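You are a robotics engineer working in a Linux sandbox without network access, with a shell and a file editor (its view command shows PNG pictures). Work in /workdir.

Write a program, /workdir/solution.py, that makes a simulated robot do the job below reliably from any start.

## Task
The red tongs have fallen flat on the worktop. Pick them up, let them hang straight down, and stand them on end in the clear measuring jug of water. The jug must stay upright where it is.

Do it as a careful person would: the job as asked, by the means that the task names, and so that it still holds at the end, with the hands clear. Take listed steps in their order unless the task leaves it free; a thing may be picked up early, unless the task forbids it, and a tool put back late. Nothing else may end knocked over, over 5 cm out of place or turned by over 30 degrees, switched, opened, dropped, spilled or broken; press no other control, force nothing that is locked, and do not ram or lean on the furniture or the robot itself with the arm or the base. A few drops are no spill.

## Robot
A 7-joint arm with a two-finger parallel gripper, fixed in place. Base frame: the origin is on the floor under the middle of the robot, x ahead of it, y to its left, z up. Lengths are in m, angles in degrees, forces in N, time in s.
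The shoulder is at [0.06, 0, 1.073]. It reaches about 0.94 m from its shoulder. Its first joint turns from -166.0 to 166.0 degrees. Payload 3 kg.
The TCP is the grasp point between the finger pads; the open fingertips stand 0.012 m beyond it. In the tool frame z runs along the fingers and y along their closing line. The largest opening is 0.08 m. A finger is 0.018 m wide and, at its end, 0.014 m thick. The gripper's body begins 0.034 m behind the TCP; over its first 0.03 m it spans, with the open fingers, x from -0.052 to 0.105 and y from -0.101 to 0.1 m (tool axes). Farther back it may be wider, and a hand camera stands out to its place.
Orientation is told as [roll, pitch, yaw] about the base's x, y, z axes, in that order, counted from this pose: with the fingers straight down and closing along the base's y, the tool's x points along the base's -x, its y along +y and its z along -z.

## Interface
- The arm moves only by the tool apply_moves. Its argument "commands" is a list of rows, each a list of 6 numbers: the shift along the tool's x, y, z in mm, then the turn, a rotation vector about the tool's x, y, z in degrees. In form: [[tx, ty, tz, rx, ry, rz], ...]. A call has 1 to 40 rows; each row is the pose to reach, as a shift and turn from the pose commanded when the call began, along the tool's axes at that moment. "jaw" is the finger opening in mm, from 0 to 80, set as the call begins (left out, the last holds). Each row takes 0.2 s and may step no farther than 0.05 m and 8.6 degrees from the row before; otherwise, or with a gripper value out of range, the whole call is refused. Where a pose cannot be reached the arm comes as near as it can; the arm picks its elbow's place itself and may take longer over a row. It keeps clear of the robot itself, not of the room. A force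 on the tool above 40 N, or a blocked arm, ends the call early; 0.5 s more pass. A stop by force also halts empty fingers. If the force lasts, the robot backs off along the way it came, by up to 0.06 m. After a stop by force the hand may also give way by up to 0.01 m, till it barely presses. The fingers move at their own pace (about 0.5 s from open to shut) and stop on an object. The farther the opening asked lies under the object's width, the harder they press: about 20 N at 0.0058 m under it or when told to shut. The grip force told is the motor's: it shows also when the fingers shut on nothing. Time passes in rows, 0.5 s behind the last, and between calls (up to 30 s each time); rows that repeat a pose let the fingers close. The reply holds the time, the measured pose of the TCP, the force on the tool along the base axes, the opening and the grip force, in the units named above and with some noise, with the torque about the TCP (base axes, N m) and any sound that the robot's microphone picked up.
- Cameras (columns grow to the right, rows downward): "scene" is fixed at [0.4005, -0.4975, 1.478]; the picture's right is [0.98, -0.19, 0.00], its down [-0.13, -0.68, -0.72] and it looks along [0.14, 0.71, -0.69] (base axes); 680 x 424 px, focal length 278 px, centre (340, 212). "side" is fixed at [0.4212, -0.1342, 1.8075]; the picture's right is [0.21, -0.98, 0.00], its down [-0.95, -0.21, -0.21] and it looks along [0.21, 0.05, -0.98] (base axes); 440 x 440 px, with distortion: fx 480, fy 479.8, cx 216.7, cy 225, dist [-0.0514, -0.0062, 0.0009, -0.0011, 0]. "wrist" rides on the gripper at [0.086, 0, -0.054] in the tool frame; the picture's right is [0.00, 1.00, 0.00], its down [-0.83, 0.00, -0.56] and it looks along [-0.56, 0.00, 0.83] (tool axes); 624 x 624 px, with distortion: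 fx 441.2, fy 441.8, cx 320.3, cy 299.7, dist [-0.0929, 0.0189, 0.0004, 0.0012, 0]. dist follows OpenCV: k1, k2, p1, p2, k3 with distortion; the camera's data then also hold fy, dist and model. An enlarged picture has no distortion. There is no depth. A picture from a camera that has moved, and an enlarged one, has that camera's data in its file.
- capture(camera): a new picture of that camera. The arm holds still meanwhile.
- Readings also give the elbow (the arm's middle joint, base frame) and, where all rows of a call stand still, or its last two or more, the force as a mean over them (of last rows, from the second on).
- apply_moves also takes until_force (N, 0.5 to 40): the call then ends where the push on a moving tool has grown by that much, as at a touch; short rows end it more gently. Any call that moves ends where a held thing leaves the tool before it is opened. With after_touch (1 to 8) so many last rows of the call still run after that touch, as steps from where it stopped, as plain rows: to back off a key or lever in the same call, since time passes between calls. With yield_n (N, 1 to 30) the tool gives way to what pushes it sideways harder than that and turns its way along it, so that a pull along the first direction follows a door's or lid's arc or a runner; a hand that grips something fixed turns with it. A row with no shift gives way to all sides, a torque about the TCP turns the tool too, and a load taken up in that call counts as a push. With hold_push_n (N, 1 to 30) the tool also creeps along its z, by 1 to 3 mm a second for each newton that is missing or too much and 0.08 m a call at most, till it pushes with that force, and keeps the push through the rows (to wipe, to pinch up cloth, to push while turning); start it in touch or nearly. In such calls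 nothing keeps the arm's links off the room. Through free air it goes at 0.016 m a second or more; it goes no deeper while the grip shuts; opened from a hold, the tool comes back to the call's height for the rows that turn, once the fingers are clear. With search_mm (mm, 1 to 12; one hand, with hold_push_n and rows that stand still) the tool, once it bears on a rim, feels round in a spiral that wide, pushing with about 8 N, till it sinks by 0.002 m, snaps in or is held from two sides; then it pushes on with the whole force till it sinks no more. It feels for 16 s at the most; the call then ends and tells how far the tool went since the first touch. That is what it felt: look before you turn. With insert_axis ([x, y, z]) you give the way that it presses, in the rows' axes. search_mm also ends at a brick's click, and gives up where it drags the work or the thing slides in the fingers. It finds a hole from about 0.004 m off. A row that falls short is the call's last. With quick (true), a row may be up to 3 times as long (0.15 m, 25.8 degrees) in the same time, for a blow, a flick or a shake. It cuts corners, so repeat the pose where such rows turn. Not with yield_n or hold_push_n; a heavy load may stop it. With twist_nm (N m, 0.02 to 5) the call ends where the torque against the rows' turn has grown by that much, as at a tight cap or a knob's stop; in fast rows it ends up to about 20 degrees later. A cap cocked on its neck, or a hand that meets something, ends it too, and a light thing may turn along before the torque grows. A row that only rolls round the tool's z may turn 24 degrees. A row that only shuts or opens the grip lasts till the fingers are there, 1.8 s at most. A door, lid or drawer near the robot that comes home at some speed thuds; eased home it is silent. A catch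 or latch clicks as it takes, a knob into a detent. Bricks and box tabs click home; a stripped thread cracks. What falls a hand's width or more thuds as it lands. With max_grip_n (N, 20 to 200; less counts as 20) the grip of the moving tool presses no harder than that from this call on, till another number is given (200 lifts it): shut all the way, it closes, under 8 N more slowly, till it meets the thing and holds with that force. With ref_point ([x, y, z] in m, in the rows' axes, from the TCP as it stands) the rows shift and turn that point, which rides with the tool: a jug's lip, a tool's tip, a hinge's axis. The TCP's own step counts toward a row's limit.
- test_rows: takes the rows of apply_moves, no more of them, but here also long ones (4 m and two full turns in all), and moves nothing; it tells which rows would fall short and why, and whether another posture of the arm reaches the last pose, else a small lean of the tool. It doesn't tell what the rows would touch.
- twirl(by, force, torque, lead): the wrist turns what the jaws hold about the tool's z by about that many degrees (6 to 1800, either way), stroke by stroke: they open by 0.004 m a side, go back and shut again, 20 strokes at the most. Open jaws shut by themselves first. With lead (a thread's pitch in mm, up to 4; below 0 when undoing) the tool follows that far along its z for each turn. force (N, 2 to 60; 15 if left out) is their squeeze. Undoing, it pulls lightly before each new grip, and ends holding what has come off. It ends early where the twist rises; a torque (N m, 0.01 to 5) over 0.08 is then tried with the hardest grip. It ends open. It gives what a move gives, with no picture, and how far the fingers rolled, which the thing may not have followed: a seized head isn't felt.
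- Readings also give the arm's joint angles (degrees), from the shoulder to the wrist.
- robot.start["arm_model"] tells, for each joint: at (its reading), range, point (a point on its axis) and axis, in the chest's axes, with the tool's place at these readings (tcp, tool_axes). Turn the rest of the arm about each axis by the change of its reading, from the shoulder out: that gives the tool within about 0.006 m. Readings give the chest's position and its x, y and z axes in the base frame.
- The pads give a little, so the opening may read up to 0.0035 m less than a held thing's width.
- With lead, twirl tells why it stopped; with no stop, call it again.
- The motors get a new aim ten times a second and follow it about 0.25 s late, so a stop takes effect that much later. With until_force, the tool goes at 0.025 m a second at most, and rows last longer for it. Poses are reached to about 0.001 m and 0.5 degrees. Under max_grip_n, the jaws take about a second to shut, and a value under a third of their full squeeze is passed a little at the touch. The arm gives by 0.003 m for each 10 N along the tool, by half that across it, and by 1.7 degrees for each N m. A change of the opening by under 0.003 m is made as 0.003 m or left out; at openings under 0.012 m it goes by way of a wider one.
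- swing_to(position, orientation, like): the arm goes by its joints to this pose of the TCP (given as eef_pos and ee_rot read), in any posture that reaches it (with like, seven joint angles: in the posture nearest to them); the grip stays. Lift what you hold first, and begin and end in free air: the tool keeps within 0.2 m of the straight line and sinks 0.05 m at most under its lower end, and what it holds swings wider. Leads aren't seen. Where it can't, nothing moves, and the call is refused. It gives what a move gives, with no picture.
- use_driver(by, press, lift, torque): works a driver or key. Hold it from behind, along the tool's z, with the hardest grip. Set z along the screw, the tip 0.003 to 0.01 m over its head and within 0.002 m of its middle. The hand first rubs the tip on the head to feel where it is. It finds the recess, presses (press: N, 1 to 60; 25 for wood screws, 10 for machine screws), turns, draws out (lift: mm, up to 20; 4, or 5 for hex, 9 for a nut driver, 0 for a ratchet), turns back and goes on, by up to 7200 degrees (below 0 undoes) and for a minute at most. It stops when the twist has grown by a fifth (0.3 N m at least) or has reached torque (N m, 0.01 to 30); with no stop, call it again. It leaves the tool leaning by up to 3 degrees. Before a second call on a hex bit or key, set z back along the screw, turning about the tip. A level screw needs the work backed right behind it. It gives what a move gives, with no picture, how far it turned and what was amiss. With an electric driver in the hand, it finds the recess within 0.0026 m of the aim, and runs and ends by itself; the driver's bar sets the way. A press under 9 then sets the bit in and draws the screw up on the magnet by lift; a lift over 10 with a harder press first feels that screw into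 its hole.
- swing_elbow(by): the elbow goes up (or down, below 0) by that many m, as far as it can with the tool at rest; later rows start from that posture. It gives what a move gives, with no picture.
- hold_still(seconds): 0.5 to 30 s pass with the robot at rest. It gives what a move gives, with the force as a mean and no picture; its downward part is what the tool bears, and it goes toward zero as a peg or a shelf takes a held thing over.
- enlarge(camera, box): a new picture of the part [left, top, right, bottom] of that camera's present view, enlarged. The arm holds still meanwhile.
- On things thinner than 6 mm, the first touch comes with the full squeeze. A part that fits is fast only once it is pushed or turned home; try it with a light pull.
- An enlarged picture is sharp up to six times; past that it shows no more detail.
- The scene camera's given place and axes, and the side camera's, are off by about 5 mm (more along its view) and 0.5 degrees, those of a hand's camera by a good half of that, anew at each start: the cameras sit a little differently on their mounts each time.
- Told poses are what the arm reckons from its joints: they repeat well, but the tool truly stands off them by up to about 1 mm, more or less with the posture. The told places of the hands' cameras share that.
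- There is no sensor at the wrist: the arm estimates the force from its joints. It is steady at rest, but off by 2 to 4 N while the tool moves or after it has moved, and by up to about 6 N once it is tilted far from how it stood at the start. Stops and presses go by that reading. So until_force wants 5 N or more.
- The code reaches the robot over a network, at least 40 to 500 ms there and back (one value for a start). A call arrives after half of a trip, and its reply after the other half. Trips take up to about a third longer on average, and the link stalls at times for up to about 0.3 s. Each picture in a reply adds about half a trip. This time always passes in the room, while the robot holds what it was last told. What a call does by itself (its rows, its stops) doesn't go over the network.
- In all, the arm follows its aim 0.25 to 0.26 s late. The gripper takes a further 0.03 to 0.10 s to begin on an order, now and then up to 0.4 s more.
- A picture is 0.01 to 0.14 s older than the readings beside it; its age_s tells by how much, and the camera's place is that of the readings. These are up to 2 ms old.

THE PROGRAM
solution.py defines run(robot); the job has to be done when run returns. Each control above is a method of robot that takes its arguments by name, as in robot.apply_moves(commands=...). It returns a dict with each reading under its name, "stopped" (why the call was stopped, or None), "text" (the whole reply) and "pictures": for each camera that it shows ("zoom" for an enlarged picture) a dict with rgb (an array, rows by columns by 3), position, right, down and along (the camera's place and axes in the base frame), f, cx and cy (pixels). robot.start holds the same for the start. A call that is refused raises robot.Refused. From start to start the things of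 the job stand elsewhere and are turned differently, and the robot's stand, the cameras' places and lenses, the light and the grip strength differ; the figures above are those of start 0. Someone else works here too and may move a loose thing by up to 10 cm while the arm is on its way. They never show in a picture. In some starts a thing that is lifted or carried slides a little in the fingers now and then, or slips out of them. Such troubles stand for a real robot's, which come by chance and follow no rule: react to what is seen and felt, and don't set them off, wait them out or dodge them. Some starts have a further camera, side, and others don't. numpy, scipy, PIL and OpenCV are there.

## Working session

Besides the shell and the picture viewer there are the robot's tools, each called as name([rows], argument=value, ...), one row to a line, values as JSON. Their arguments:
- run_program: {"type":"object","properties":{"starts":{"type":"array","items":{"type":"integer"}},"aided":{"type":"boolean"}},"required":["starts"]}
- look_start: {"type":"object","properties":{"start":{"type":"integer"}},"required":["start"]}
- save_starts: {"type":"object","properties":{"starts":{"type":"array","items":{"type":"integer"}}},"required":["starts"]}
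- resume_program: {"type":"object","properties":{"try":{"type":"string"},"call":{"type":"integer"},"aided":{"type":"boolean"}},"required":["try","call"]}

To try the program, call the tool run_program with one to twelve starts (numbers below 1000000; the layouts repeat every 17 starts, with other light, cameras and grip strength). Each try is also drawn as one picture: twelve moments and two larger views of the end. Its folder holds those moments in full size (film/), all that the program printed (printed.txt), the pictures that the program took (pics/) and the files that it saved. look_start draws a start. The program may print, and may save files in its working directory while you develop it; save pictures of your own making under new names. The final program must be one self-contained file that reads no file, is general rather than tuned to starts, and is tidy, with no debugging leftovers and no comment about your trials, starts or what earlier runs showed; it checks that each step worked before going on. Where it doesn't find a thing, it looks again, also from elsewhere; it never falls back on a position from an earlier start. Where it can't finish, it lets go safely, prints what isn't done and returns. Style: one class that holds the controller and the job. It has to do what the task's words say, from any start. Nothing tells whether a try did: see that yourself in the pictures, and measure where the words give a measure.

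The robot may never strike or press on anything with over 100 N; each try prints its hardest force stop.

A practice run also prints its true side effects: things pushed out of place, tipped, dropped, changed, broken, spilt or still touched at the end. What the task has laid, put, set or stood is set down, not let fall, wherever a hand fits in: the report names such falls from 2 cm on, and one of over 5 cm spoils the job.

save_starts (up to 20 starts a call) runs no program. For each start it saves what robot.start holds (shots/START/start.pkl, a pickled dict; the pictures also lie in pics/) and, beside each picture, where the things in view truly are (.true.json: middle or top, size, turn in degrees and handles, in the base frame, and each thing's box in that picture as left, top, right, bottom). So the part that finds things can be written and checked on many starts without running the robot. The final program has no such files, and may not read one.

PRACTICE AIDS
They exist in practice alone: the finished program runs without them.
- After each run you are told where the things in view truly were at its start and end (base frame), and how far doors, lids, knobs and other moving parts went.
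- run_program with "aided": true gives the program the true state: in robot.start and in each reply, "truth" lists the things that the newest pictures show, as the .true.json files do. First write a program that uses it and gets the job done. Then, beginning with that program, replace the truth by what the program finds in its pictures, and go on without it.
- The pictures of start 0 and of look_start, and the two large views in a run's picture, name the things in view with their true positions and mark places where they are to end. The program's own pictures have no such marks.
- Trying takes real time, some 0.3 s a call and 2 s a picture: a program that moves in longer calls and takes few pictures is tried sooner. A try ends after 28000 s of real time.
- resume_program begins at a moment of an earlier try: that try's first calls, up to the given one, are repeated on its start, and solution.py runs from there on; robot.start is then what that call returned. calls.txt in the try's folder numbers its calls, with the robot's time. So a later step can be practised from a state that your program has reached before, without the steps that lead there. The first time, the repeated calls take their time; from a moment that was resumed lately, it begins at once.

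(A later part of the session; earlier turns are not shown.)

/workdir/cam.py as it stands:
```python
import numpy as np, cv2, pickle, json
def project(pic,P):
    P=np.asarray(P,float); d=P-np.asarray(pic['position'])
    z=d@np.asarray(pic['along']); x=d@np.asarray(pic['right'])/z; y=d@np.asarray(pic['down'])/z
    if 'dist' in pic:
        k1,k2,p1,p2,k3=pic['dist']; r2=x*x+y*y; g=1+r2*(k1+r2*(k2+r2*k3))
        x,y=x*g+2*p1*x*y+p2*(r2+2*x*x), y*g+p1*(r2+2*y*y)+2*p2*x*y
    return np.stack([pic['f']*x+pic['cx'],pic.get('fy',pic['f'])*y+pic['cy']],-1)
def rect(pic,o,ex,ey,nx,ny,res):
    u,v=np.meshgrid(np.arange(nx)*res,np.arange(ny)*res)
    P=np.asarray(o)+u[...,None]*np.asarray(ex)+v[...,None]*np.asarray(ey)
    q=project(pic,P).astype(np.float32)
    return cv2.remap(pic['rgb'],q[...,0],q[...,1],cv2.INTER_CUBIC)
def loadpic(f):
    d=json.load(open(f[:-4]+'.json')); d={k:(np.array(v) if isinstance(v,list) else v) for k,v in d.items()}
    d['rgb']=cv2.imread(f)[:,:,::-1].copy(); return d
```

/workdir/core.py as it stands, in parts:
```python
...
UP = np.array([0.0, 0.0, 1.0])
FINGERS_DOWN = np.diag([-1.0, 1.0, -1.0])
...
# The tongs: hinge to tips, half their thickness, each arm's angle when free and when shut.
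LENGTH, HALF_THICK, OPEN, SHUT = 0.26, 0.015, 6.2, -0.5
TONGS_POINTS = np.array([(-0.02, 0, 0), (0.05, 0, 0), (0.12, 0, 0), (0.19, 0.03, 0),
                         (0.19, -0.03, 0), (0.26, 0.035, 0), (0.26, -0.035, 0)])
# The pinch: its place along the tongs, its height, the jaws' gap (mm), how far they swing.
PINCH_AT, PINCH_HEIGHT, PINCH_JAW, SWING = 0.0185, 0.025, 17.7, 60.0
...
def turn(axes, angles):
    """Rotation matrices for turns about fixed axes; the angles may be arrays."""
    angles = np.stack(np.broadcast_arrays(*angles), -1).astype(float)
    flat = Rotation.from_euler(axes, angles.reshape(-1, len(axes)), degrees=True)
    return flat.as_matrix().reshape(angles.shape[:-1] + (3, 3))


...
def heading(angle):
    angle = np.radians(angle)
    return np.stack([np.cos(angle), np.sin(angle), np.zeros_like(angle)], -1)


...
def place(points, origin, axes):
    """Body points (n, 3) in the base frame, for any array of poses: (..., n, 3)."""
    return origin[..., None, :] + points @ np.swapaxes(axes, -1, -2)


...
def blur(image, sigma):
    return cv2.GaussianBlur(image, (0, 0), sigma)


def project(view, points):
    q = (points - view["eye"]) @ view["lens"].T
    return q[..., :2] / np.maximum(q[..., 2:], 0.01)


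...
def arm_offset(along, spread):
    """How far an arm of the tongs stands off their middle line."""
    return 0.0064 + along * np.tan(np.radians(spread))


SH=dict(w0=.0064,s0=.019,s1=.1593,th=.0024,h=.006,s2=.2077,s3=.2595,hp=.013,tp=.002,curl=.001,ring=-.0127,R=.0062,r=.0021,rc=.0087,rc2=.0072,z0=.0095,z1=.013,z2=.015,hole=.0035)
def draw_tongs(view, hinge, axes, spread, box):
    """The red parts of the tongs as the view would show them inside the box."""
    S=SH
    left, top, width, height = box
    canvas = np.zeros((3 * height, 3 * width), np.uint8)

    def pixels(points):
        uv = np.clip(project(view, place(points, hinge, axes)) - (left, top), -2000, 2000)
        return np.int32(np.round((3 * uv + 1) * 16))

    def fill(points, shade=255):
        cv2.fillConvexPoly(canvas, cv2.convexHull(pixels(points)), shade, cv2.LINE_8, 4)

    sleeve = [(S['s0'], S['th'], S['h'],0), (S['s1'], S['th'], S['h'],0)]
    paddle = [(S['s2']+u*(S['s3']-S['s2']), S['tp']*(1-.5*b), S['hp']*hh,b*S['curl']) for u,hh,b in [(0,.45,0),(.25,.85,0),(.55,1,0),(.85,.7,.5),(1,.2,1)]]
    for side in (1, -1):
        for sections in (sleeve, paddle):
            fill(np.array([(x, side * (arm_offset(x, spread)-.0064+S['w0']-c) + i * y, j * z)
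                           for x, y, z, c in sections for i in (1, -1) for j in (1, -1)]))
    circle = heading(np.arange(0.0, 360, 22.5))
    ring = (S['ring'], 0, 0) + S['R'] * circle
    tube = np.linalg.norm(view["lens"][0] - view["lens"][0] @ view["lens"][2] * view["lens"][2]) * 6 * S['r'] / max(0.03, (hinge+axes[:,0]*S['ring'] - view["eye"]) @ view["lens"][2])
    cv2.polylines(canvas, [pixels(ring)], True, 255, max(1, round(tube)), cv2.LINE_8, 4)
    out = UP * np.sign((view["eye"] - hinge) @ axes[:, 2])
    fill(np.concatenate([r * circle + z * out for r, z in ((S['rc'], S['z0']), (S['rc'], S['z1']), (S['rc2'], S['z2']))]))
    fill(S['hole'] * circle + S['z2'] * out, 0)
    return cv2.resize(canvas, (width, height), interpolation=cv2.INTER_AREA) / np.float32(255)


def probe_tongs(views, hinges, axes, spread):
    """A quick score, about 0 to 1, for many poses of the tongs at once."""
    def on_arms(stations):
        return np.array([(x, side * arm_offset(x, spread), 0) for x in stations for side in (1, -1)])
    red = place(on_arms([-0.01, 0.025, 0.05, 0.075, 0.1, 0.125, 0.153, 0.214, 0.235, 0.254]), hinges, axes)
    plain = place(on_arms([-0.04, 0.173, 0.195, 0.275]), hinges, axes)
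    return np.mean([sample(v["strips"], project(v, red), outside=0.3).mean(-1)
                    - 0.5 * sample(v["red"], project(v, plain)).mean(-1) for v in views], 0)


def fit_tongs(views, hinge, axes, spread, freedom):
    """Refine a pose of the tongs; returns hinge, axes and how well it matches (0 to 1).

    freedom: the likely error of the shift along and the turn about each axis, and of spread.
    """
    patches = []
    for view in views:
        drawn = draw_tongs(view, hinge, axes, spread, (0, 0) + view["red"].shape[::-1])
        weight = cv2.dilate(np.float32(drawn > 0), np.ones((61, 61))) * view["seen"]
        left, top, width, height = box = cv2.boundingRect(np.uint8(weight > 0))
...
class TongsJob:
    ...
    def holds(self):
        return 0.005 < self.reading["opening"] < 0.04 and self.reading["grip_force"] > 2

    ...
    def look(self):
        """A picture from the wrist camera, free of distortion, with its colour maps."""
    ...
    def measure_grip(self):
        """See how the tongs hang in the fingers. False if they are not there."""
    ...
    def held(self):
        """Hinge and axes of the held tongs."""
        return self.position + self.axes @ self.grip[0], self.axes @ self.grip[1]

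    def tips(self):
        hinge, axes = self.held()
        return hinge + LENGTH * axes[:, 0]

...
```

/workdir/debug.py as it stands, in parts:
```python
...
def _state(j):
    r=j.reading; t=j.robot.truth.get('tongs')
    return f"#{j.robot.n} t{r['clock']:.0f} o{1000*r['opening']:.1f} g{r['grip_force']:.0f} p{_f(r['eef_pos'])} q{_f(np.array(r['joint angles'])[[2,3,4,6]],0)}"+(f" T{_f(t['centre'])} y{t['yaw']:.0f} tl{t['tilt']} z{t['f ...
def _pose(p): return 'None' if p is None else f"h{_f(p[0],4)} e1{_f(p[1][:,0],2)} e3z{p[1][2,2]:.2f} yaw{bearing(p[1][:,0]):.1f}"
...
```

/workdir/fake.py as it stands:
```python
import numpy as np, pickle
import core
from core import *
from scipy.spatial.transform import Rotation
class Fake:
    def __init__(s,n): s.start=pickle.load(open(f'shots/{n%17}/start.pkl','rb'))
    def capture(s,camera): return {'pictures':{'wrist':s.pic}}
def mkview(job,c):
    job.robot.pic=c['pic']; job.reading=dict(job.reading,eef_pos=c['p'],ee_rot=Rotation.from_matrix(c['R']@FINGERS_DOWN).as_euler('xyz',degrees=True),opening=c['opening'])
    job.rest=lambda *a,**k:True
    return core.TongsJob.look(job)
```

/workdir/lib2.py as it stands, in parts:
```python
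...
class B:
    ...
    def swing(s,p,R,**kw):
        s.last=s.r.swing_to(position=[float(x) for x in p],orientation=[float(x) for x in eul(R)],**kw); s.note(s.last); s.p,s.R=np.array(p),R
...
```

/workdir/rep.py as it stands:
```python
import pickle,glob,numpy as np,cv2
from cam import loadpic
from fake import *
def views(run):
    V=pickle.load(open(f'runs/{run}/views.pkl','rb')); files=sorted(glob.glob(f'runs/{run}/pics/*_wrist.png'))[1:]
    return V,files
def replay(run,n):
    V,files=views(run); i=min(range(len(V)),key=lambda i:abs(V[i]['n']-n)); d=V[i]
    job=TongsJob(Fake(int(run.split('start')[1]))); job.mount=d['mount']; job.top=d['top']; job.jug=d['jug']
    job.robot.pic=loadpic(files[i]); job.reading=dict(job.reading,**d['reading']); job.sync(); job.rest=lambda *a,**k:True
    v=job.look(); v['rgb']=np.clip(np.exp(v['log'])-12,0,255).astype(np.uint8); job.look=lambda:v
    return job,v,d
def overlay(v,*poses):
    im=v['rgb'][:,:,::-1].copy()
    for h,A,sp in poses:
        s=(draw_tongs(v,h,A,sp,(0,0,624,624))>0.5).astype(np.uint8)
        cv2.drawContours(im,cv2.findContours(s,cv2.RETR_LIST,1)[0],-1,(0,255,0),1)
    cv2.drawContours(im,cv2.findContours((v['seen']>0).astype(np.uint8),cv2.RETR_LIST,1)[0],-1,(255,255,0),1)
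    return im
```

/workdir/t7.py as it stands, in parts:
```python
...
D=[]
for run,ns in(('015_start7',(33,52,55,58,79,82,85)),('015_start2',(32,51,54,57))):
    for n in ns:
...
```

```bash
cd /workdir && sed -n 305,552p core.py
```

```text
    def look(self):
        """A picture from the wrist camera, free of distortion, with its colour maps."""
        self.rest(1)
        picture = self.robot.capture(camera="wrist")["pictures"]["wrist"]
        height, width = picture["rgb"].shape[:2]
        lens = np.array([[picture["f"], 0, picture["cx"]],
                         [0, picture.get("fy", picture["f"]), picture["cy"]], [0, 0, 1]])
        wider = lens @ np.diag([0.95, 0.95, 1])
        x, y = cv2.initUndistortRectifyMap(lens, np.array(picture.get("dist", np.zeros(5)), float),
                                           None, wider, (width, height), cv2.CV_32FC1)
        rgb = cv2.remap(np.ascontiguousarray(picture["rgb"]), x, y, cv2.INTER_CUBIC, borderMode=cv2.BORDER_REPLICATE)
        position, axes = np.array(self.reading["eef_pos"]), turn("xyz", self.reading["ee_rot"]) @ FINGERS_DOWN
        view = {"eye": np.array(picture["position"]), "tool": (position, axes),
                "lens": wider @ np.array([picture["right"], picture["down"], picture["along"]]),
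                "log": np.log(blur(np.float32(rgb), 0.6) + 12)}
        for correction in self.mount:
            view = remounted(view, *correction)
        frame = np.float32((x > 0) & (x < width - 1) & (y > 0) & (y < height - 1))
        seen = frame.copy()
        inner = self.reading["opening"] / 2
        finger = [(-0.0035, 0.015, 0.013), (-0.0035, 0.019, -0.007), (0.004, 0.035, -0.035)]
        for side in (1, -1):
            for piece in (finger[:2], finger[1:]):
                corners = np.array([(x, side * (inner + y), z) for *ys, z in piece for y in ys for x in (-0.011, 0.011)])
                outline = np.int32(np.clip(project(view, place(corners, position, axes)), -3000, 3000))
                cv2.fillConvexPoly(seen, cv2.convexHull(outline), 0)
        r, g, b = np.moveaxis(view["log"], -1, 0)
        red = r - g - 0.5 * abs(g - b)
        red = np.clip((red - np.median(red) - 0.08) / 0.7, 0, 1)
        strips = blur(cv2.dilate(cv2.morphologyEx(red, cv2.MORPH_TOPHAT, np.ones((41, 41))), disc(3)), 2)
        grey = (r + g + b) / 3
        view.update(frame=frame, seen=seen, red=red, strips=np.where(seen > 0, strips, 0.3), grey=grey, teal=blur(g - r, 1),
                    grain=(blur(grey, 1) - blur(grey, 3)) * seen)
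        view["speckle"] = cv2.medianBlur(np.uint8(np.minimum(2000 * abs(view["grain"]), 255)), 17) / np.float32(2000)
        return view

    def look_down(self, azimuth, radius):
        """Look straight down on the worktop from well above it."""
        position = self.shoulder + np.clip(radius - 0.08, 0.45, 0.76) * heading(azimuth) + 0.215 * UP
        self.travel(position, hand(azimuth + 180, 34))
        return self.look()

    def look_around(self, point):
        """Two views of a place, from either side."""
        sides = (9, -9) if self.azimuth(self.position) > self.azimuth(point) else (-9, 9)
        return [self.look_down(self.azimuth(point) + side, level_distance(point, self.shoulder)) for side in sides]

    def correct_mount(self, views, shift, twist):
        self.mount.append((shift, twist))
        views[:] = [remounted(view, shift, twist) for view in views]

    def calibrate(self, views):
        """Correct the camera's place by where the open fingertips show in its pictures."""
        view, (position, axes) = views[-1], views[-1]["tool"]
        grey = np.median([v["grey"] for v in views], 0)
        sides = (np.roll(FINGERTIP, -1, 0) - FINGERTIP) / 6
        starts = np.concatenate([FINGERTIP + i * sides for i in range(6)])
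        ends = starts + np.tile(sides, (6, 1))
        mirror = np.array([1, -1, 1])
        starts, ends = (place(p, position, axes) for p in (np.r_[starts, ends * mirror], np.r_[ends, starts * mirror]))
        along = project(view, ends) - project(view, starts)
        lengths = np.linalg.norm(along, axis=1)
        inward = along[:, ::-1] * (1, -1) / lengths[:, None]

        def contrast(errors, image, reach):
            uv = project(view, (starts + ends) / 2 - (errors @ axes.T)[..., None, :])
            steps = sample(image, uv - reach * inward, 1) - sample(image, uv + reach * inward, 1)
            return np.clip(steps, -0.6, 0.6) @ lengths / lengths.sum()

        errors = np.mgrid[-12:13, -12:13, -12:13].reshape(3, -1).T / 1000
        scores = contrast(errors, blur(grey, 2), 3)
        if scores.max() < 0.4:
            return
        rough, sharp = errors[scores.argmax()], blur(grey, 1.2)
        error = minimize(lambda e: -contrast(e, sharp, 0.5), rough, method="Nelder-Mead",
                         options={"initial_simplex": rough + 0.0005 * np.eye(4, 3), "xatol": 2e-5}).x
        self.correct_mount(views, error, np.zeros(3))

    def measure_height(self, views):
        """Find the worktop's height and the camera's tilt for which neighbouring views agree best."""
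        pairs = sorted(zip(views, views[1:]), key=lambda pair: -min(v["speckle"].mean() for v in pair))[:3]

        def agreement(height, twist):
            total = 0
            for a, b in pairs:
                corner = (a["eye"] + b["eye"]) / 2 - 0.27
                plans = (from_above(remounted(v, np.zeros(3), twist), v["grain"], height, corner, 0.002, 270) for v in (a, b))
                total += float(np.vdot(*(np.clip(plan, -0.1, 0.1) for plan in plans)))
            return total

        rough = max(self.shoulder[2] + np.arange(-0.4, 0.0, 0.003), key=lambda height: agreement(height, np.zeros(3)))
        best = minimize(lambda x: -agreement(rough + x[0] / 100, x[1:]), np.zeros(4), method="Nelder-Mead",
                        options={"initial_simplex": 0.3 * np.eye(5, 4), "xatol": 0.01, "fatol": 1}).x
        self.top = rough + best[0] / 100
        self.correct_mount(views, np.zeros(3), best[1:])

    def map_worktop(self, views):
        """Map the bare worktop, where neighbouring views show the same grain. Before it is open floor."""
        def plan(view, name):
            return from_above(view, view[name], self.top, MAP_CORNER, MAP_CELL / 2, 2 * MAP_SIZE)

        def smooth(image):
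            return blur(image, 3.5)[::2, ::2]

        def signed_distance(mask):
            inside, outside = (cv2.distanceTransform(np.uint8(m), cv2.DIST_L2, 5) for m in (mask, ~mask))
            return MAP_CELL * (inside - outside)

        seen = [plan(v, "seen") for v in views]
        grain = [np.clip(plan(v, "grain"), -0.06, 0.06) for v in views]
        speckled = smooth(sum((plan(v, "speckle") - 0.02) * s for v, s in zip(views, seen))) > 0
        agree = smooth(sum((a * b - 0.15 * (a * a + b * b)) * s * t
                           for a, b, s, t in zip(grain, grain[1:], seen, seen[1:]))) >= 0
        bare = np.uint8(speckled & agree)
        for operation, radius in ((cv2.MORPH_OPEN, 3), (cv2.MORPH_CLOSE, 7), (cv2.MORPH_OPEN, 9)):
            bare = cv2.morphologyEx(bare, operation, disc(radius))
        _, labels = cv2.connectedComponents(bare)
        bare = labels == np.bincount(labels[labels > 0], minlength=2)[1:].argmax() + 1
        cells = MAP_CORNER + MAP_CELL * np.dstack(np.meshgrid(np.arange(MAP_SIZE), np.arange(MAP_SIZE)))
        radius = level_distance(cells, self.shoulder[:2])
        sector = np.int32(bearing(cells - self.shoulder[:2]) + 180)
        front = np.full(361, np.inf)
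        np.minimum.at(front, sector[bare], radius[bare])
        self.room = signed_distance(bare)
        self.gap = signed_distance(bare | (radius < front[sector] + 0.04))

    def spot_jug(self, view, near, reach):
        """The jug's place near a point, by the teal disc of its water, and a score from 0 to 1."""
        cell = 0.002
        size, corner, level = int(2 * (reach + 0.06) / cell), near[:2] - reach - 0.06, self.top + WATER_LEVEL
        teal = blur(from_above(view, view["teal"], level, corner, cell, size), 0.75)
        clear = cv2.erode(from_above(view, view["seen"] * (view["red"] < 0.15), level, corner, cell, size), disc(2))
        dx, dy = (cv2.Sobel(teal, -1, *order) / (8 * cell) for order in ((1, 0), (0, 1)))
        scale = clear / (np.hypot(dx, dy) + 4)
        y, x = np.mgrid[-30:31, -30:31]
        distance = np.hypot(x, y) + 1e-6
        ring = np.clip(1 - abs(distance - WATER_RADIUS / cell), 0, 1)
        ring /= ring.sum()
        across, down, shown = (cv2.filter2D(image, -1, kernel, borderType=cv2.BORDER_CONSTANT) for image, kernel in
                               ((dx * scale, ring * x / distance), (dy * scale, ring * y / distance), (clear, ring)))
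        score = -(across + down) / np.maximum(shown, 0.75)
        row, column = np.unravel_index(score.argmax(), score.shape)
        return np.r_[corner + cell * np.array([column, row]), self.top], score.max()

    def spot_tongs(self, views):
        """The tongs in these views, lying flat, on edge, upright or in the jug; None if not there."""
        yaws = np.arange(0.0, 360, 3)
        anchor = np.array([0.09, arm_offset(0.09, OPEN), 0])
        rays = []
        for view in views:
            rows, columns = np.nonzero((view["strips"][::4, ::4] > 0.6) & (view["red"][::4, ::4] > 0.5))
            pixels = np.c_[4 * columns, 4 * rows, np.ones(len(rows))][::len(rows) // 500 + 1]
            rays.append((view["eye"], pixels @ np.linalg.inv(view["lens"]).T))
        guesses = []
        for roll, pitch, height in ((0, 0, HALF_THICK), (90, -OPEN, 0.009), (0, 90, LENGTH)):
            axes = turn("xyz", (roll, pitch, yaws))
            anchors = axes @ anchor
            level = self.top + height + anchors[0, 2]
            points = np.concatenate([eye + ray * (level - eye[2]) / ray[:, 2:] for eye, ray in rays])
            guesses.append((points[:, None] - anchors, axes))
        if self.jug is not None:
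            roll, pitch, yaw = np.mgrid[0:180:20, 62:86:4, 0:360:10].reshape(3, -1)
            axes = turn("xyz", (roll, pitch, yaw))
            tips = self.jug + np.mgrid[-2:3, -2:3, 0:1].reshape(3, -1).T * 0.01 + JUG_FLOOR * UP
            guesses.append((tips[:, None] - LENGTH * axes[:, :, 0], axes))
        freedom = (0.02, 0.02, 0.02, 20, 10, 10, 0) if len(views) > 1 else (0.02, 0.02, 0, 0, 0, 10, 0)
        best, best_match = None, 0.7
        for hinges, axes in guesses:
            if len(hinges):
                scores = probe_tongs(views, hinges, axes, OPEN)
                i, j = np.unravel_index(scores.argmax(), scores.shape)
                if scores[i, j] > 0.5:
                    *pose, _, match = fit_tongs(views, hinges[i, j], axes[j], OPEN, freedom)
                    if match > best_match:
                        best, best_match = tuple(pose), match
        return best

    def survey(self, radius=0.7, everywhere=False):
        """Look over the worktop as far as it goes, and map it. True if tongs and jug were seen."""
        self.set_jaw(80)
        views = {}
        for azimuths, leading in ((range(22, -67, -22), np.s_[:, -200:]), (range(44, 133, 22), np.s_[:, :200])):
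            for azimuth in azimuths:
                view = views[azimuth] = self.look_down(azimuth, radius)
                if not everywhere and (view["speckle"][leading] > 0.02).mean() < 0.2:
                    break
        views = [views[azimuth] for azimuth in sorted(views)]
        if max((v["speckle"] > 0.02).mean() for v in views) < 0.1:
            return False
        self.calibrate(views)
        self.measure_height(views)
        self.map_worktop(views)
        self.jug = self.tongs = None
        sightings = sorted((self.spot_jug(v, v["eye"], 0.35) for v in views), key=lambda found: -found[1])
        for point, score in sightings[:3]:
            if score < 0.65:
                above = self.look_down(self.azimuth(point), level_distance(point, self.shoulder) + 0.03)
                point, score = self.spot_jug(above, point, 0.12)
            if score > 0.52:
                self.jug = point
                break
        sightings = [(pose, v) for v in views if (pose := self.spot_tongs([v]))]
        sightings.sort(key=lambda found: level_distance(self.middle(found[0]), found[1]["eye"]))
        for pose, _ in sightings:
            if self.find_tongs(self.middle(pose)):
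                break
        return self.jug is not None and self.tongs is not None

    def find_tongs(self, near):
        """Look for the tongs, and for the jug if it shows, around a point."""
        views = self.look_around(near)
        if self.jug is not None:
            point, score = max((self.spot_jug(v, self.jug, 0.13) for v in views), key=lambda found: found[1])
            if score > 0.55:
                self.jug = point
        self.tongs = self.spot_tongs(views)
        return self.tongs is not None

    def tongs_stayed(self, tolerance):
        """Look again from close by and refine the pose. False if the tongs are not where they were."""
        hinge, axes = self.tongs
        freedom = (0.02, 0.02, 0, 0, 0, 10, 0) if abs(axes[2, 2]) > 0.7 else (0.005, 0.005, 0.005, 3, 2, 2, 0)
        *pose, _, match = fit_tongs([self.look()], hinge, axes, OPEN, freedom)
        if match < 0.7:
            return False
        self.tongs = tuple(pose)
        return np.linalg.norm(pose[0] - hinge) < tolerance and angle_between(pose[1], axes) < 4

    def measure_grip(self):
        """See how the tongs hang in the fingers. False if they are not there."""
        view = self.look()
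        if not self.holds():
            return False
        position, tool = view["tool"]
        swing, along, off = np.mgrid[10:111:1.5, 0:0.05:0.004, -0.008:0.009:0.004].reshape(3, -1)
        axes = tool @ FINGERS_DOWN @ turn("y", (swing,))
        hinges = position - along[:, None] * axes[:, :, 0] - off[:, None] * axes[:, :, 2]
        i = (probe_tongs([view], hinges, axes, SHUT) - 2 * abs(along - 0.012) - 2 * abs(off)).argmax()
        hinge, axes, _, match = fit_tongs([view], hinges[i], axes[i], SHUT, (0.01, 0.002, 0.005, 3, 5, 2, 3))
        if match < 0.6:
            return False
        self.grip = tool.T @ (hinge - position), tool.T @ axes
        return True

    # ---------------------------------------------------------------- planning

    @staticmethod
    def middle(pose):
```

```bash
cd /workdir && cp core.py core_v1.py && python - <<'E'
s=open('core.py').read()
a=s.index("SH=dict("); b=s.index("def probe_tongs")
s=s[:a]+'''def draw_tongs(view, hinge, axes, spread, box):
    """The red parts of the tongs as the view would show them inside the box."""
    left, top, width, height = box
    canvas = np.zeros((3 * height, 3 * width), np.uint8)

    def fill(points, shade=255):
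        uv = np.clip(project(view, place(points, hinge, axes)) - (left, top), -2000, 2000)
        cv2.fillConvexPoly(canvas, cv2.convexHull(np.int32(np.round((3 * uv + 1) * 16))), shade, cv2.LINE_8, 4)

    for side in (1, -1):
        for sections in (SLEEVE, PADDLE):
            fill(np.array([(x, side * arm_offset(x, spread) + i * y, j * z)
                           for x, y, z in sections for i in (1, -1) for j in (1, -1)]))
    circle = heading(np.arange(0.0, 360, 22.5))
    tube = np.array([[(-0.0131, 0, z) + radius * spoke for radius, z in RING] for spoke in circle])
    for piece in np.concatenate([tube, np.roll(tube, 1, 0)], 1):
        fill(piece)
    facing = UP * np.sign((view["eye"] - hinge) @ axes[:, 2])
    fill(np.concatenate([radius * circle + z * facing for radius, z in CAP]))
    fill(0.0036 * circle + HALF_THICK * facing, 0)
    return cv2.resize(canvas, (width, height), interpolation=cv2.INTER_AREA) / np.float32(255)


'''+s[b:]
s=s.replace('''# The pinch: its place''','''# Their red parts: sections of an arm (x, half width, half height), and turned parts (radius, z).
SLEEVE = ((0.0229, 0.0019, 0.0071), (0.1594, 0.0019, 0.0071))
PADDLE = ((0.2084, 0.0013, 0.0057), (0.221, 0.0013, 0.0107), (0.2365, 0.0013, 0.0126),
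          (0.252, 0.001, 0.0088), (0.2595, 0.0007, 0.0025))
RING = ((0.0038, 0), (0.0049, 0.002), (0.0073, 0.002), (0.0084, 0), (0.0073, -0.002), (0.0049, -0.002))
CAP = ((0.008, 0.0094), (0.008, 0.014), (0.0059, 0.0152))
# The pinch: its place''')
s=s.replace('''returns hinge, axes and how well it matches (0 to 1).''','''returns hinge, axes, spread and how well it matches (0 to 1).''')
open('core.py','w').write(s)
E
cat > t8.py <<'E'
from rep import *
import time,sys
ims=[]
for run,ns in(('015_start7',(92,110)),('015_start2',(64,75))):
    for n in ns:
        job,v,d=replay(run,n); v['seen']=v['frame']; p,R=v['tool']
        for a0,sp in((60,0),(52,1),(68,1)):
            A=R@FINGERS_DOWN@turn('y',(a0,)); t0=time.time()
            h,A,s,m=fit_tongs([v],p-.012*A[:,0],A,sp,(.01,.002,.005,3,5,2,3))
            a=R.T@A; hh=R.T@(h-p); t=d['truth'].get('tongs')
            print(run,n,d['reading']['opening'],a0,'a',np.degrees(np.arctan2(a[2,0],-a[0,0])).round(1),np.round(-a.T@hh*1000,1),round(s,1),round(m,3),np.round(h+.26*A[:,0],3),round(time.time()-t0,2))
            if a0==60: ims.append(overlay(v,(h,A,s))[:,170:470]); print('   truth',t['centre'],t['tilt'],t['foot_top_z'],t['size'])
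cv2.imwrite('v/a.png',np.hstack(ims))
E
python t8.py
```

```text
015_start7 92 0.0158 60 a 61.2 [12.9 -0.6 -3. ] -0.2 0.957 [0.784 0.126 0.909] 0.2
   truth [0.765, 0.186, 1.026] 61 [0.9, 1.152] [0.269, 0.045, 0.03]
015_start7 92 0.0158 52 a 54.8 [ -7.    0.4 -13.8] 1.3 0.723 [0.8   0.085 0.914] 0.19
015_start7 92 0.0158 68 a 61.5 [12.6 -0.6 -3.1] -0.2 0.956 [0.784 0.127 0.908] 0.2
015_start7 110 0.0158 60 a 61.7 [12.9 -0.6 -3.4] -0.2 0.964 [0.648 0.188 0.932] 0.19
   truth [0.643, 0.185, 1.065] 92 [0.929, 1.202] [0.269, 0.045, 0.03]
015_start7 110 0.0158 52 a 55.4 [ -5.6   0.1 -12.9] 1.2 0.722 [0.612 0.175 0.915] 0.18
015_start7 110 0.0158 68 a 62.0 [12.8 -0.6 -3.4] -0.2 0.964 [0.65  0.188 0.932] 0.2
015_start2 64 0.0174 60 a 62.3 [10.8 -0.5 -1.3] 2.3 0.965 [0.727 0.173 0.905] 0.2
   truth [0.706, 0.225, 1.024] 60 [0.9, 1.149] [0.269, 0.045, 0.03]
015_start2 64 0.0174 52 a 62.7 [ 9.9 -0.5 -1.7] 2.3 0.976 [0.726 0.173 0.904] 0.17
015_start2 64 0.0174 68 a 62.3 [10.9 -0.5 -1.3] 2.3 0.965 [0.727 0.173 0.905] 0.2
015_start2 75 0.0173 60 a 62.0 [11.2  0.2 -0.2] 1.8 0.938 [ 0.785 -0.181  1.079] 0.19
   truth [0.733, -0.173, 1.2] 106 [1.065, 1.334] [0.269, 0.045, 0.03]
015_start2 75 0.0173 52 a 62.6 [10.2  0.2 -0.5] 1.8 0.959 [ 0.788 -0.181  1.079] 0.17
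015_start2 75 0.0173 68 a 62.0 [11.2  0.2 -0.1] 1.8 0.938 [ 0.785 -0.181  1.079] 0.21
```

View /workdir/v/a.png

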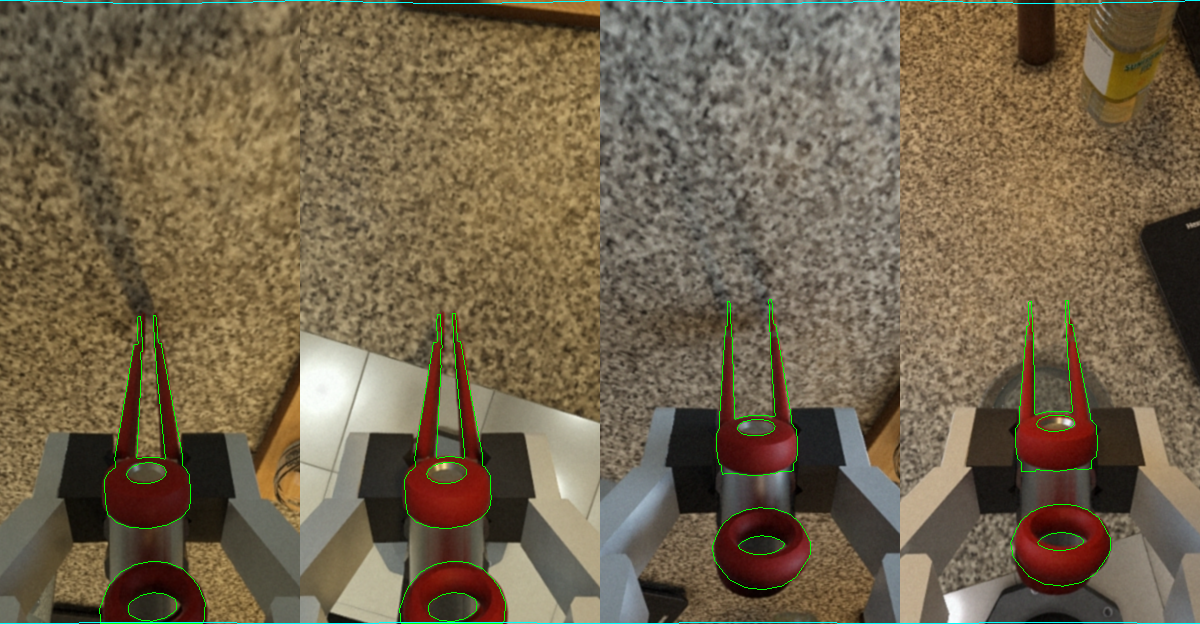

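```bash
cd /workdir && cat > t8.py <<'E'
from rep import *
import time,sys
ims=[]
for run,ns in(('015_start7',(92,110)),('015_start2',(64,75))):
    for n in ns:
        job,v,d=replay(run,n); v['seen']=v['frame']; p,R=v['tool']
        A=R@FINGERS_DOWN@turn('y',(60,)); h,A,s,m=fit_tongs([v],p-.012*A[:,0],A,0,(.01,.002,.005,3,5,2,3)); h,A,s,m=fit_tongs([v],h,A,s,(.01,.002,.005,3,5,2,3))
        t=d['truth'].get('tongs'); print(d['n'],m,'tilt',np.degrees(np.arccos(abs(A[2,0]))),'centre',h+.119*A[:,0],t['centre'],t['tilt'],t['foot_top_z'],d['mount'])
        c=(slice(280,400),slice(270,370))
        ims.append(np.vstack([cv2.resize(x,None,fx=3,fy=3,interpolation=cv2.INTER_CUBIC) for x in (overlay(v,(h,A,s))[c],v['rgb'][:,:,::-1][c],np.dstack([np.uint8(v['red'][c]*255)]*3))]))
cv2.imwrite('v/a.png',np.hstack(ims))
E
python t8.py
```

```text
92 0.9572281241416931 tilt 28.58796436618342 centre [0.76194958 0.19046887 1.03254597] [0.765, 0.186, 1.026] 61 [0.9, 1.152] [(array([0.00087831, 0.00097717, 0.00183795]), array([0., 0., 0.])), (array([0., 0., 0.]), array([ 0.17784328,  0.01246506, -0.00628402]))]
110 0.9648140668869019 tilt 2.5930713633156257 centre [0.64302491 0.18563475 1.07337044] [0.643, 0.185, 1.065] 92 [0.929, 1.202] [(array([0.00087831, 0.00097717, 0.00183795]), array([0., 0., 0.])), (array([0., 0., 0.]), array([ 0.17784328,  0.01246506, -0.00628402]))]
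64 0.9654541611671448 tilt 27.815867144391106 centre [0.69655294 0.23100557 1.02974235] [0.706, 0.225, 1.024] 60 [0.9, 1.149] [(array([-0.00214529, -0.00129302, -0.0036734 ]), array([0., 0., 0.])), (array([0., 0., 0.]), array([-0.15319341, -0.08597824,  0.12297679]))]
75 0.9382385611534119 tilt 19.88467174184624 centre [ 0.7404052  -0.16747075  1.21197827] [0.733, -0.173, 1.2] 106 [1.065, 1.334] [(array([-0.00214529, -0.00129302, -0.0036734 ]), array([0., 0., 0.])), (array([0., 0., 0.]), array([-0.15319341, -0.08597824,  0.12297679]))]
```

View /workdir/v/a.png

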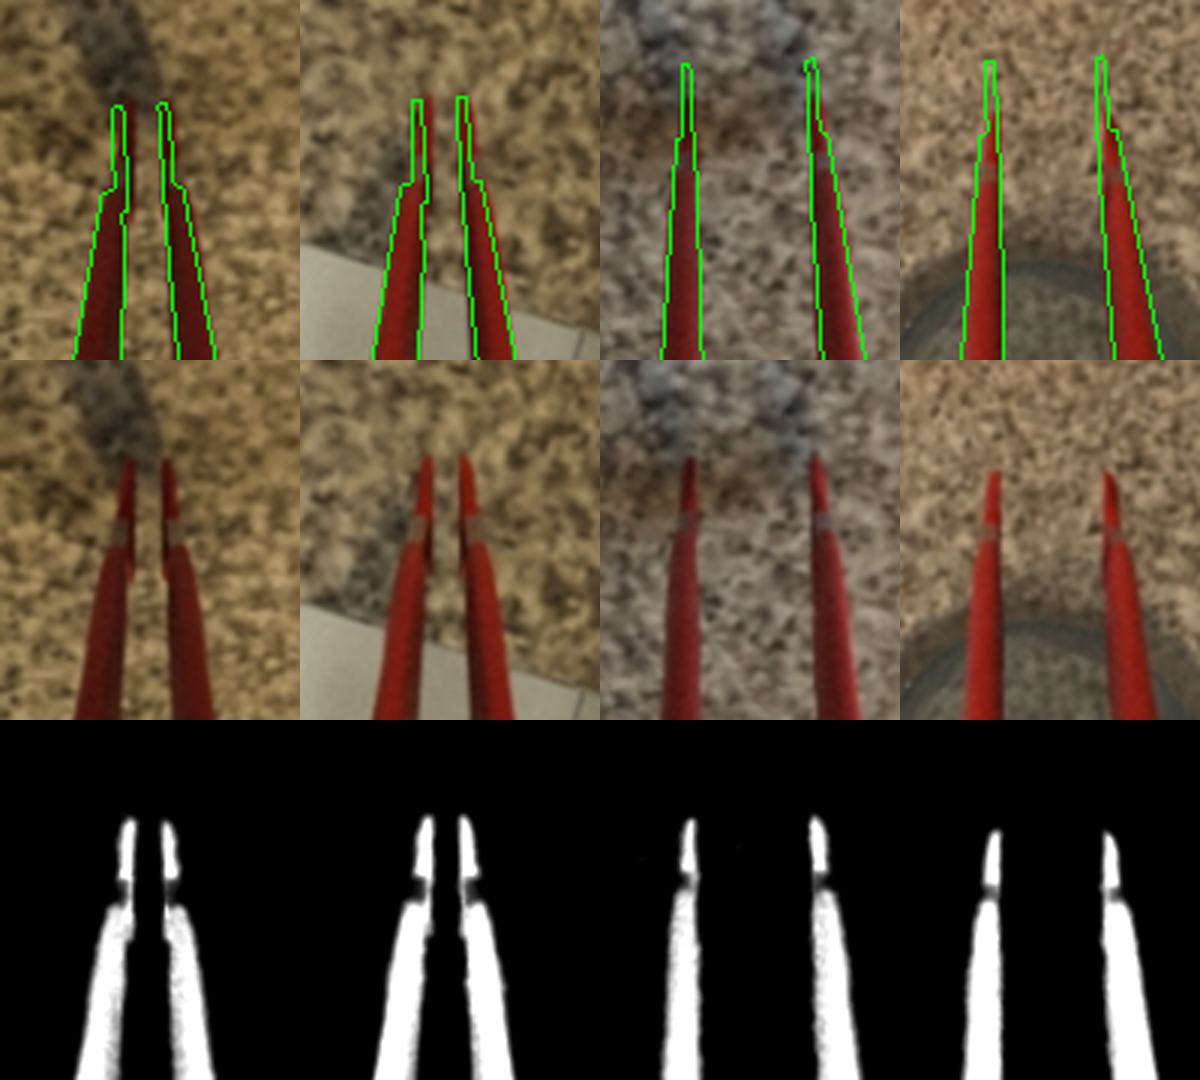

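```bash
cd /workdir && python - <<'E'
s=open('core.py').read()
a=s.index("    def measure_grip(self):"); b=s.index("    # ---------------------------------------------------------------- planning")
s=s[:a]+'''    def measure_grip(self):
        """See how the tongs hang in the fingers. False if they are not there."""
        view = self.look()
        if not self.holds():
            return False
        view["seen"] = view["frame"]
        position, tool = view["tool"]
        small = dict(view, lens=np.diag([0.25, 0.25, 1]) @ view["lens"])
        shown = blur(view["red"], 6)[::4, ::4]

        def likeness(pose):
            drawn = blur(draw_tongs(small, *pose, SHUT, (0, 0) + shown.shape[::-1]), 1.5)
            return np.vdot(drawn, shown) / np.sqrt(np.vdot(drawn, drawn) + 1)

        def grips():
            if self.grip is not None:
                yield self.held()
            for swings in ((SWING, SWING - 6, SWING + 6), range(20, 111, 5)):
                yield max((place_in_hand(position, tool, swing, along, off) for swing in swings
                           for along in np.arange(-0.003, 0.035, 0.005) for off in (-0.006, -0.001, 0.004)), key=likeness)

        fits = []
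        for guess in grips():
            fits.append(fit_tongs([view], *guess, SHUT, (0.01, 0.002, 0.005, 3, 5, 2, 3)))
            if fits[-1][3] > 0.9:
                break
        hinge, axes, spread, match = max(fits, key=lambda fit: fit[3])
        if match < 0.7:
            return False
        around_tips = np.zeros_like(view["seen"])
        cv2.circle(around_tips, np.int32(project(view, hinge + 0.23 * axes[:, 0])).tolist(), 60, 1, -1)
        view["seen"] = view["seen"] * around_tips
        *pose, _, match = fit_tongs([view], hinge, axes, spread, (0, 0, 0, 0, 5, 2, 2))
        if match > 0.6:
            hinge, axes = pose
        self.grip = tool.T @ (hinge - position), tool.T @ axes
        return True

'''+s[b:]
s=s.replace('''def draw_tongs(''','''def place_in_hand(position, tool, swing, along, off=0.0):
    """The pose of tongs that are gripped at along and off from their hinge, and swung down by swing."""
    axes = tool @ FINGERS_DOWN @ turn("y", (swing,))
    return position - axes @ (along, 0, off), axes


def draw_tongs(''')
s=s.replace("6.2, -0.5","6.2, 1.0")
open('core.py','w').write(s)
E
cat > t8.py <<'E'
from rep import *
import time,sys,core
ims=[]
_f=core.fit_tongs
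def ff(*a):
    r=_f(*a); print('  fit',round(r[3],3),round(r[2],1)); ff.last=r; return r
core.fit_tongs=ff
for run,ns in(('015_start7',(92,110)),('015_start2',(64,75))):
    for n in ns:
        job,v,d=replay(run,n); t0=time.time(); ok=job.measure_grip(); h,A=job.held(); v['seen']=v['frame']
        t=d['truth'].get('tongs'); print(d['n'],ok,round(time.time()-t0,2),'tilt',np.degrees(np.arccos(abs(A[2,0]))),'centre',h+.119*A[:,0],job.tips(),t['centre'],t['tilt'],t['foot_top_z'])
        c=(slice(280,624),slice(220,420))
        ims.append(cv2.resize(overlay(v,(h,A,ff.last[2]))[c],None,fx=1.5,fy=1.5))
cv2.imwrite('v/a.png',np.hstack(ims))
E
python t8.py
```

```text
  fit 0.957 -0.2
  fit 0.951 -0.2
92 True 0.31 tilt 28.796092703778474 centre [0.76246999 0.19034266 1.0327982 ] [0.78515045 0.12632262 0.90923433] [0.765, 0.186, 1.026] 61 [0.9, 1.152]
  fit 0.965 -0.2
  fit 0.961 -0.2
110 True 0.3 tilt 2.5023245393309854 centre [0.6429533  0.18519201 1.07335674] [0.64891702 0.18671876 0.93249119] [0.643, 0.185, 1.065] 92 [0.929, 1.202]
  fit 0.966 2.3
  fit 0.975 2.5
64 True 0.31 tilt 30.369570527889948 centre [0.69909304 0.22711771 1.03232695] [0.73254936 0.16417018 0.91067464] [0.706, 0.225, 1.024] 60 [0.9, 1.149]
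  fit 0.938 1.8
  fit 0.975 2.1
75 True 0.31 tilt 16.370794834789137 centre [ 0.73356539 -0.16616522  1.20991759] [ 0.77143266 -0.17822476  1.07463405] [0.733, -0.173, 1.2] 106 [1.065, 1.334]
```

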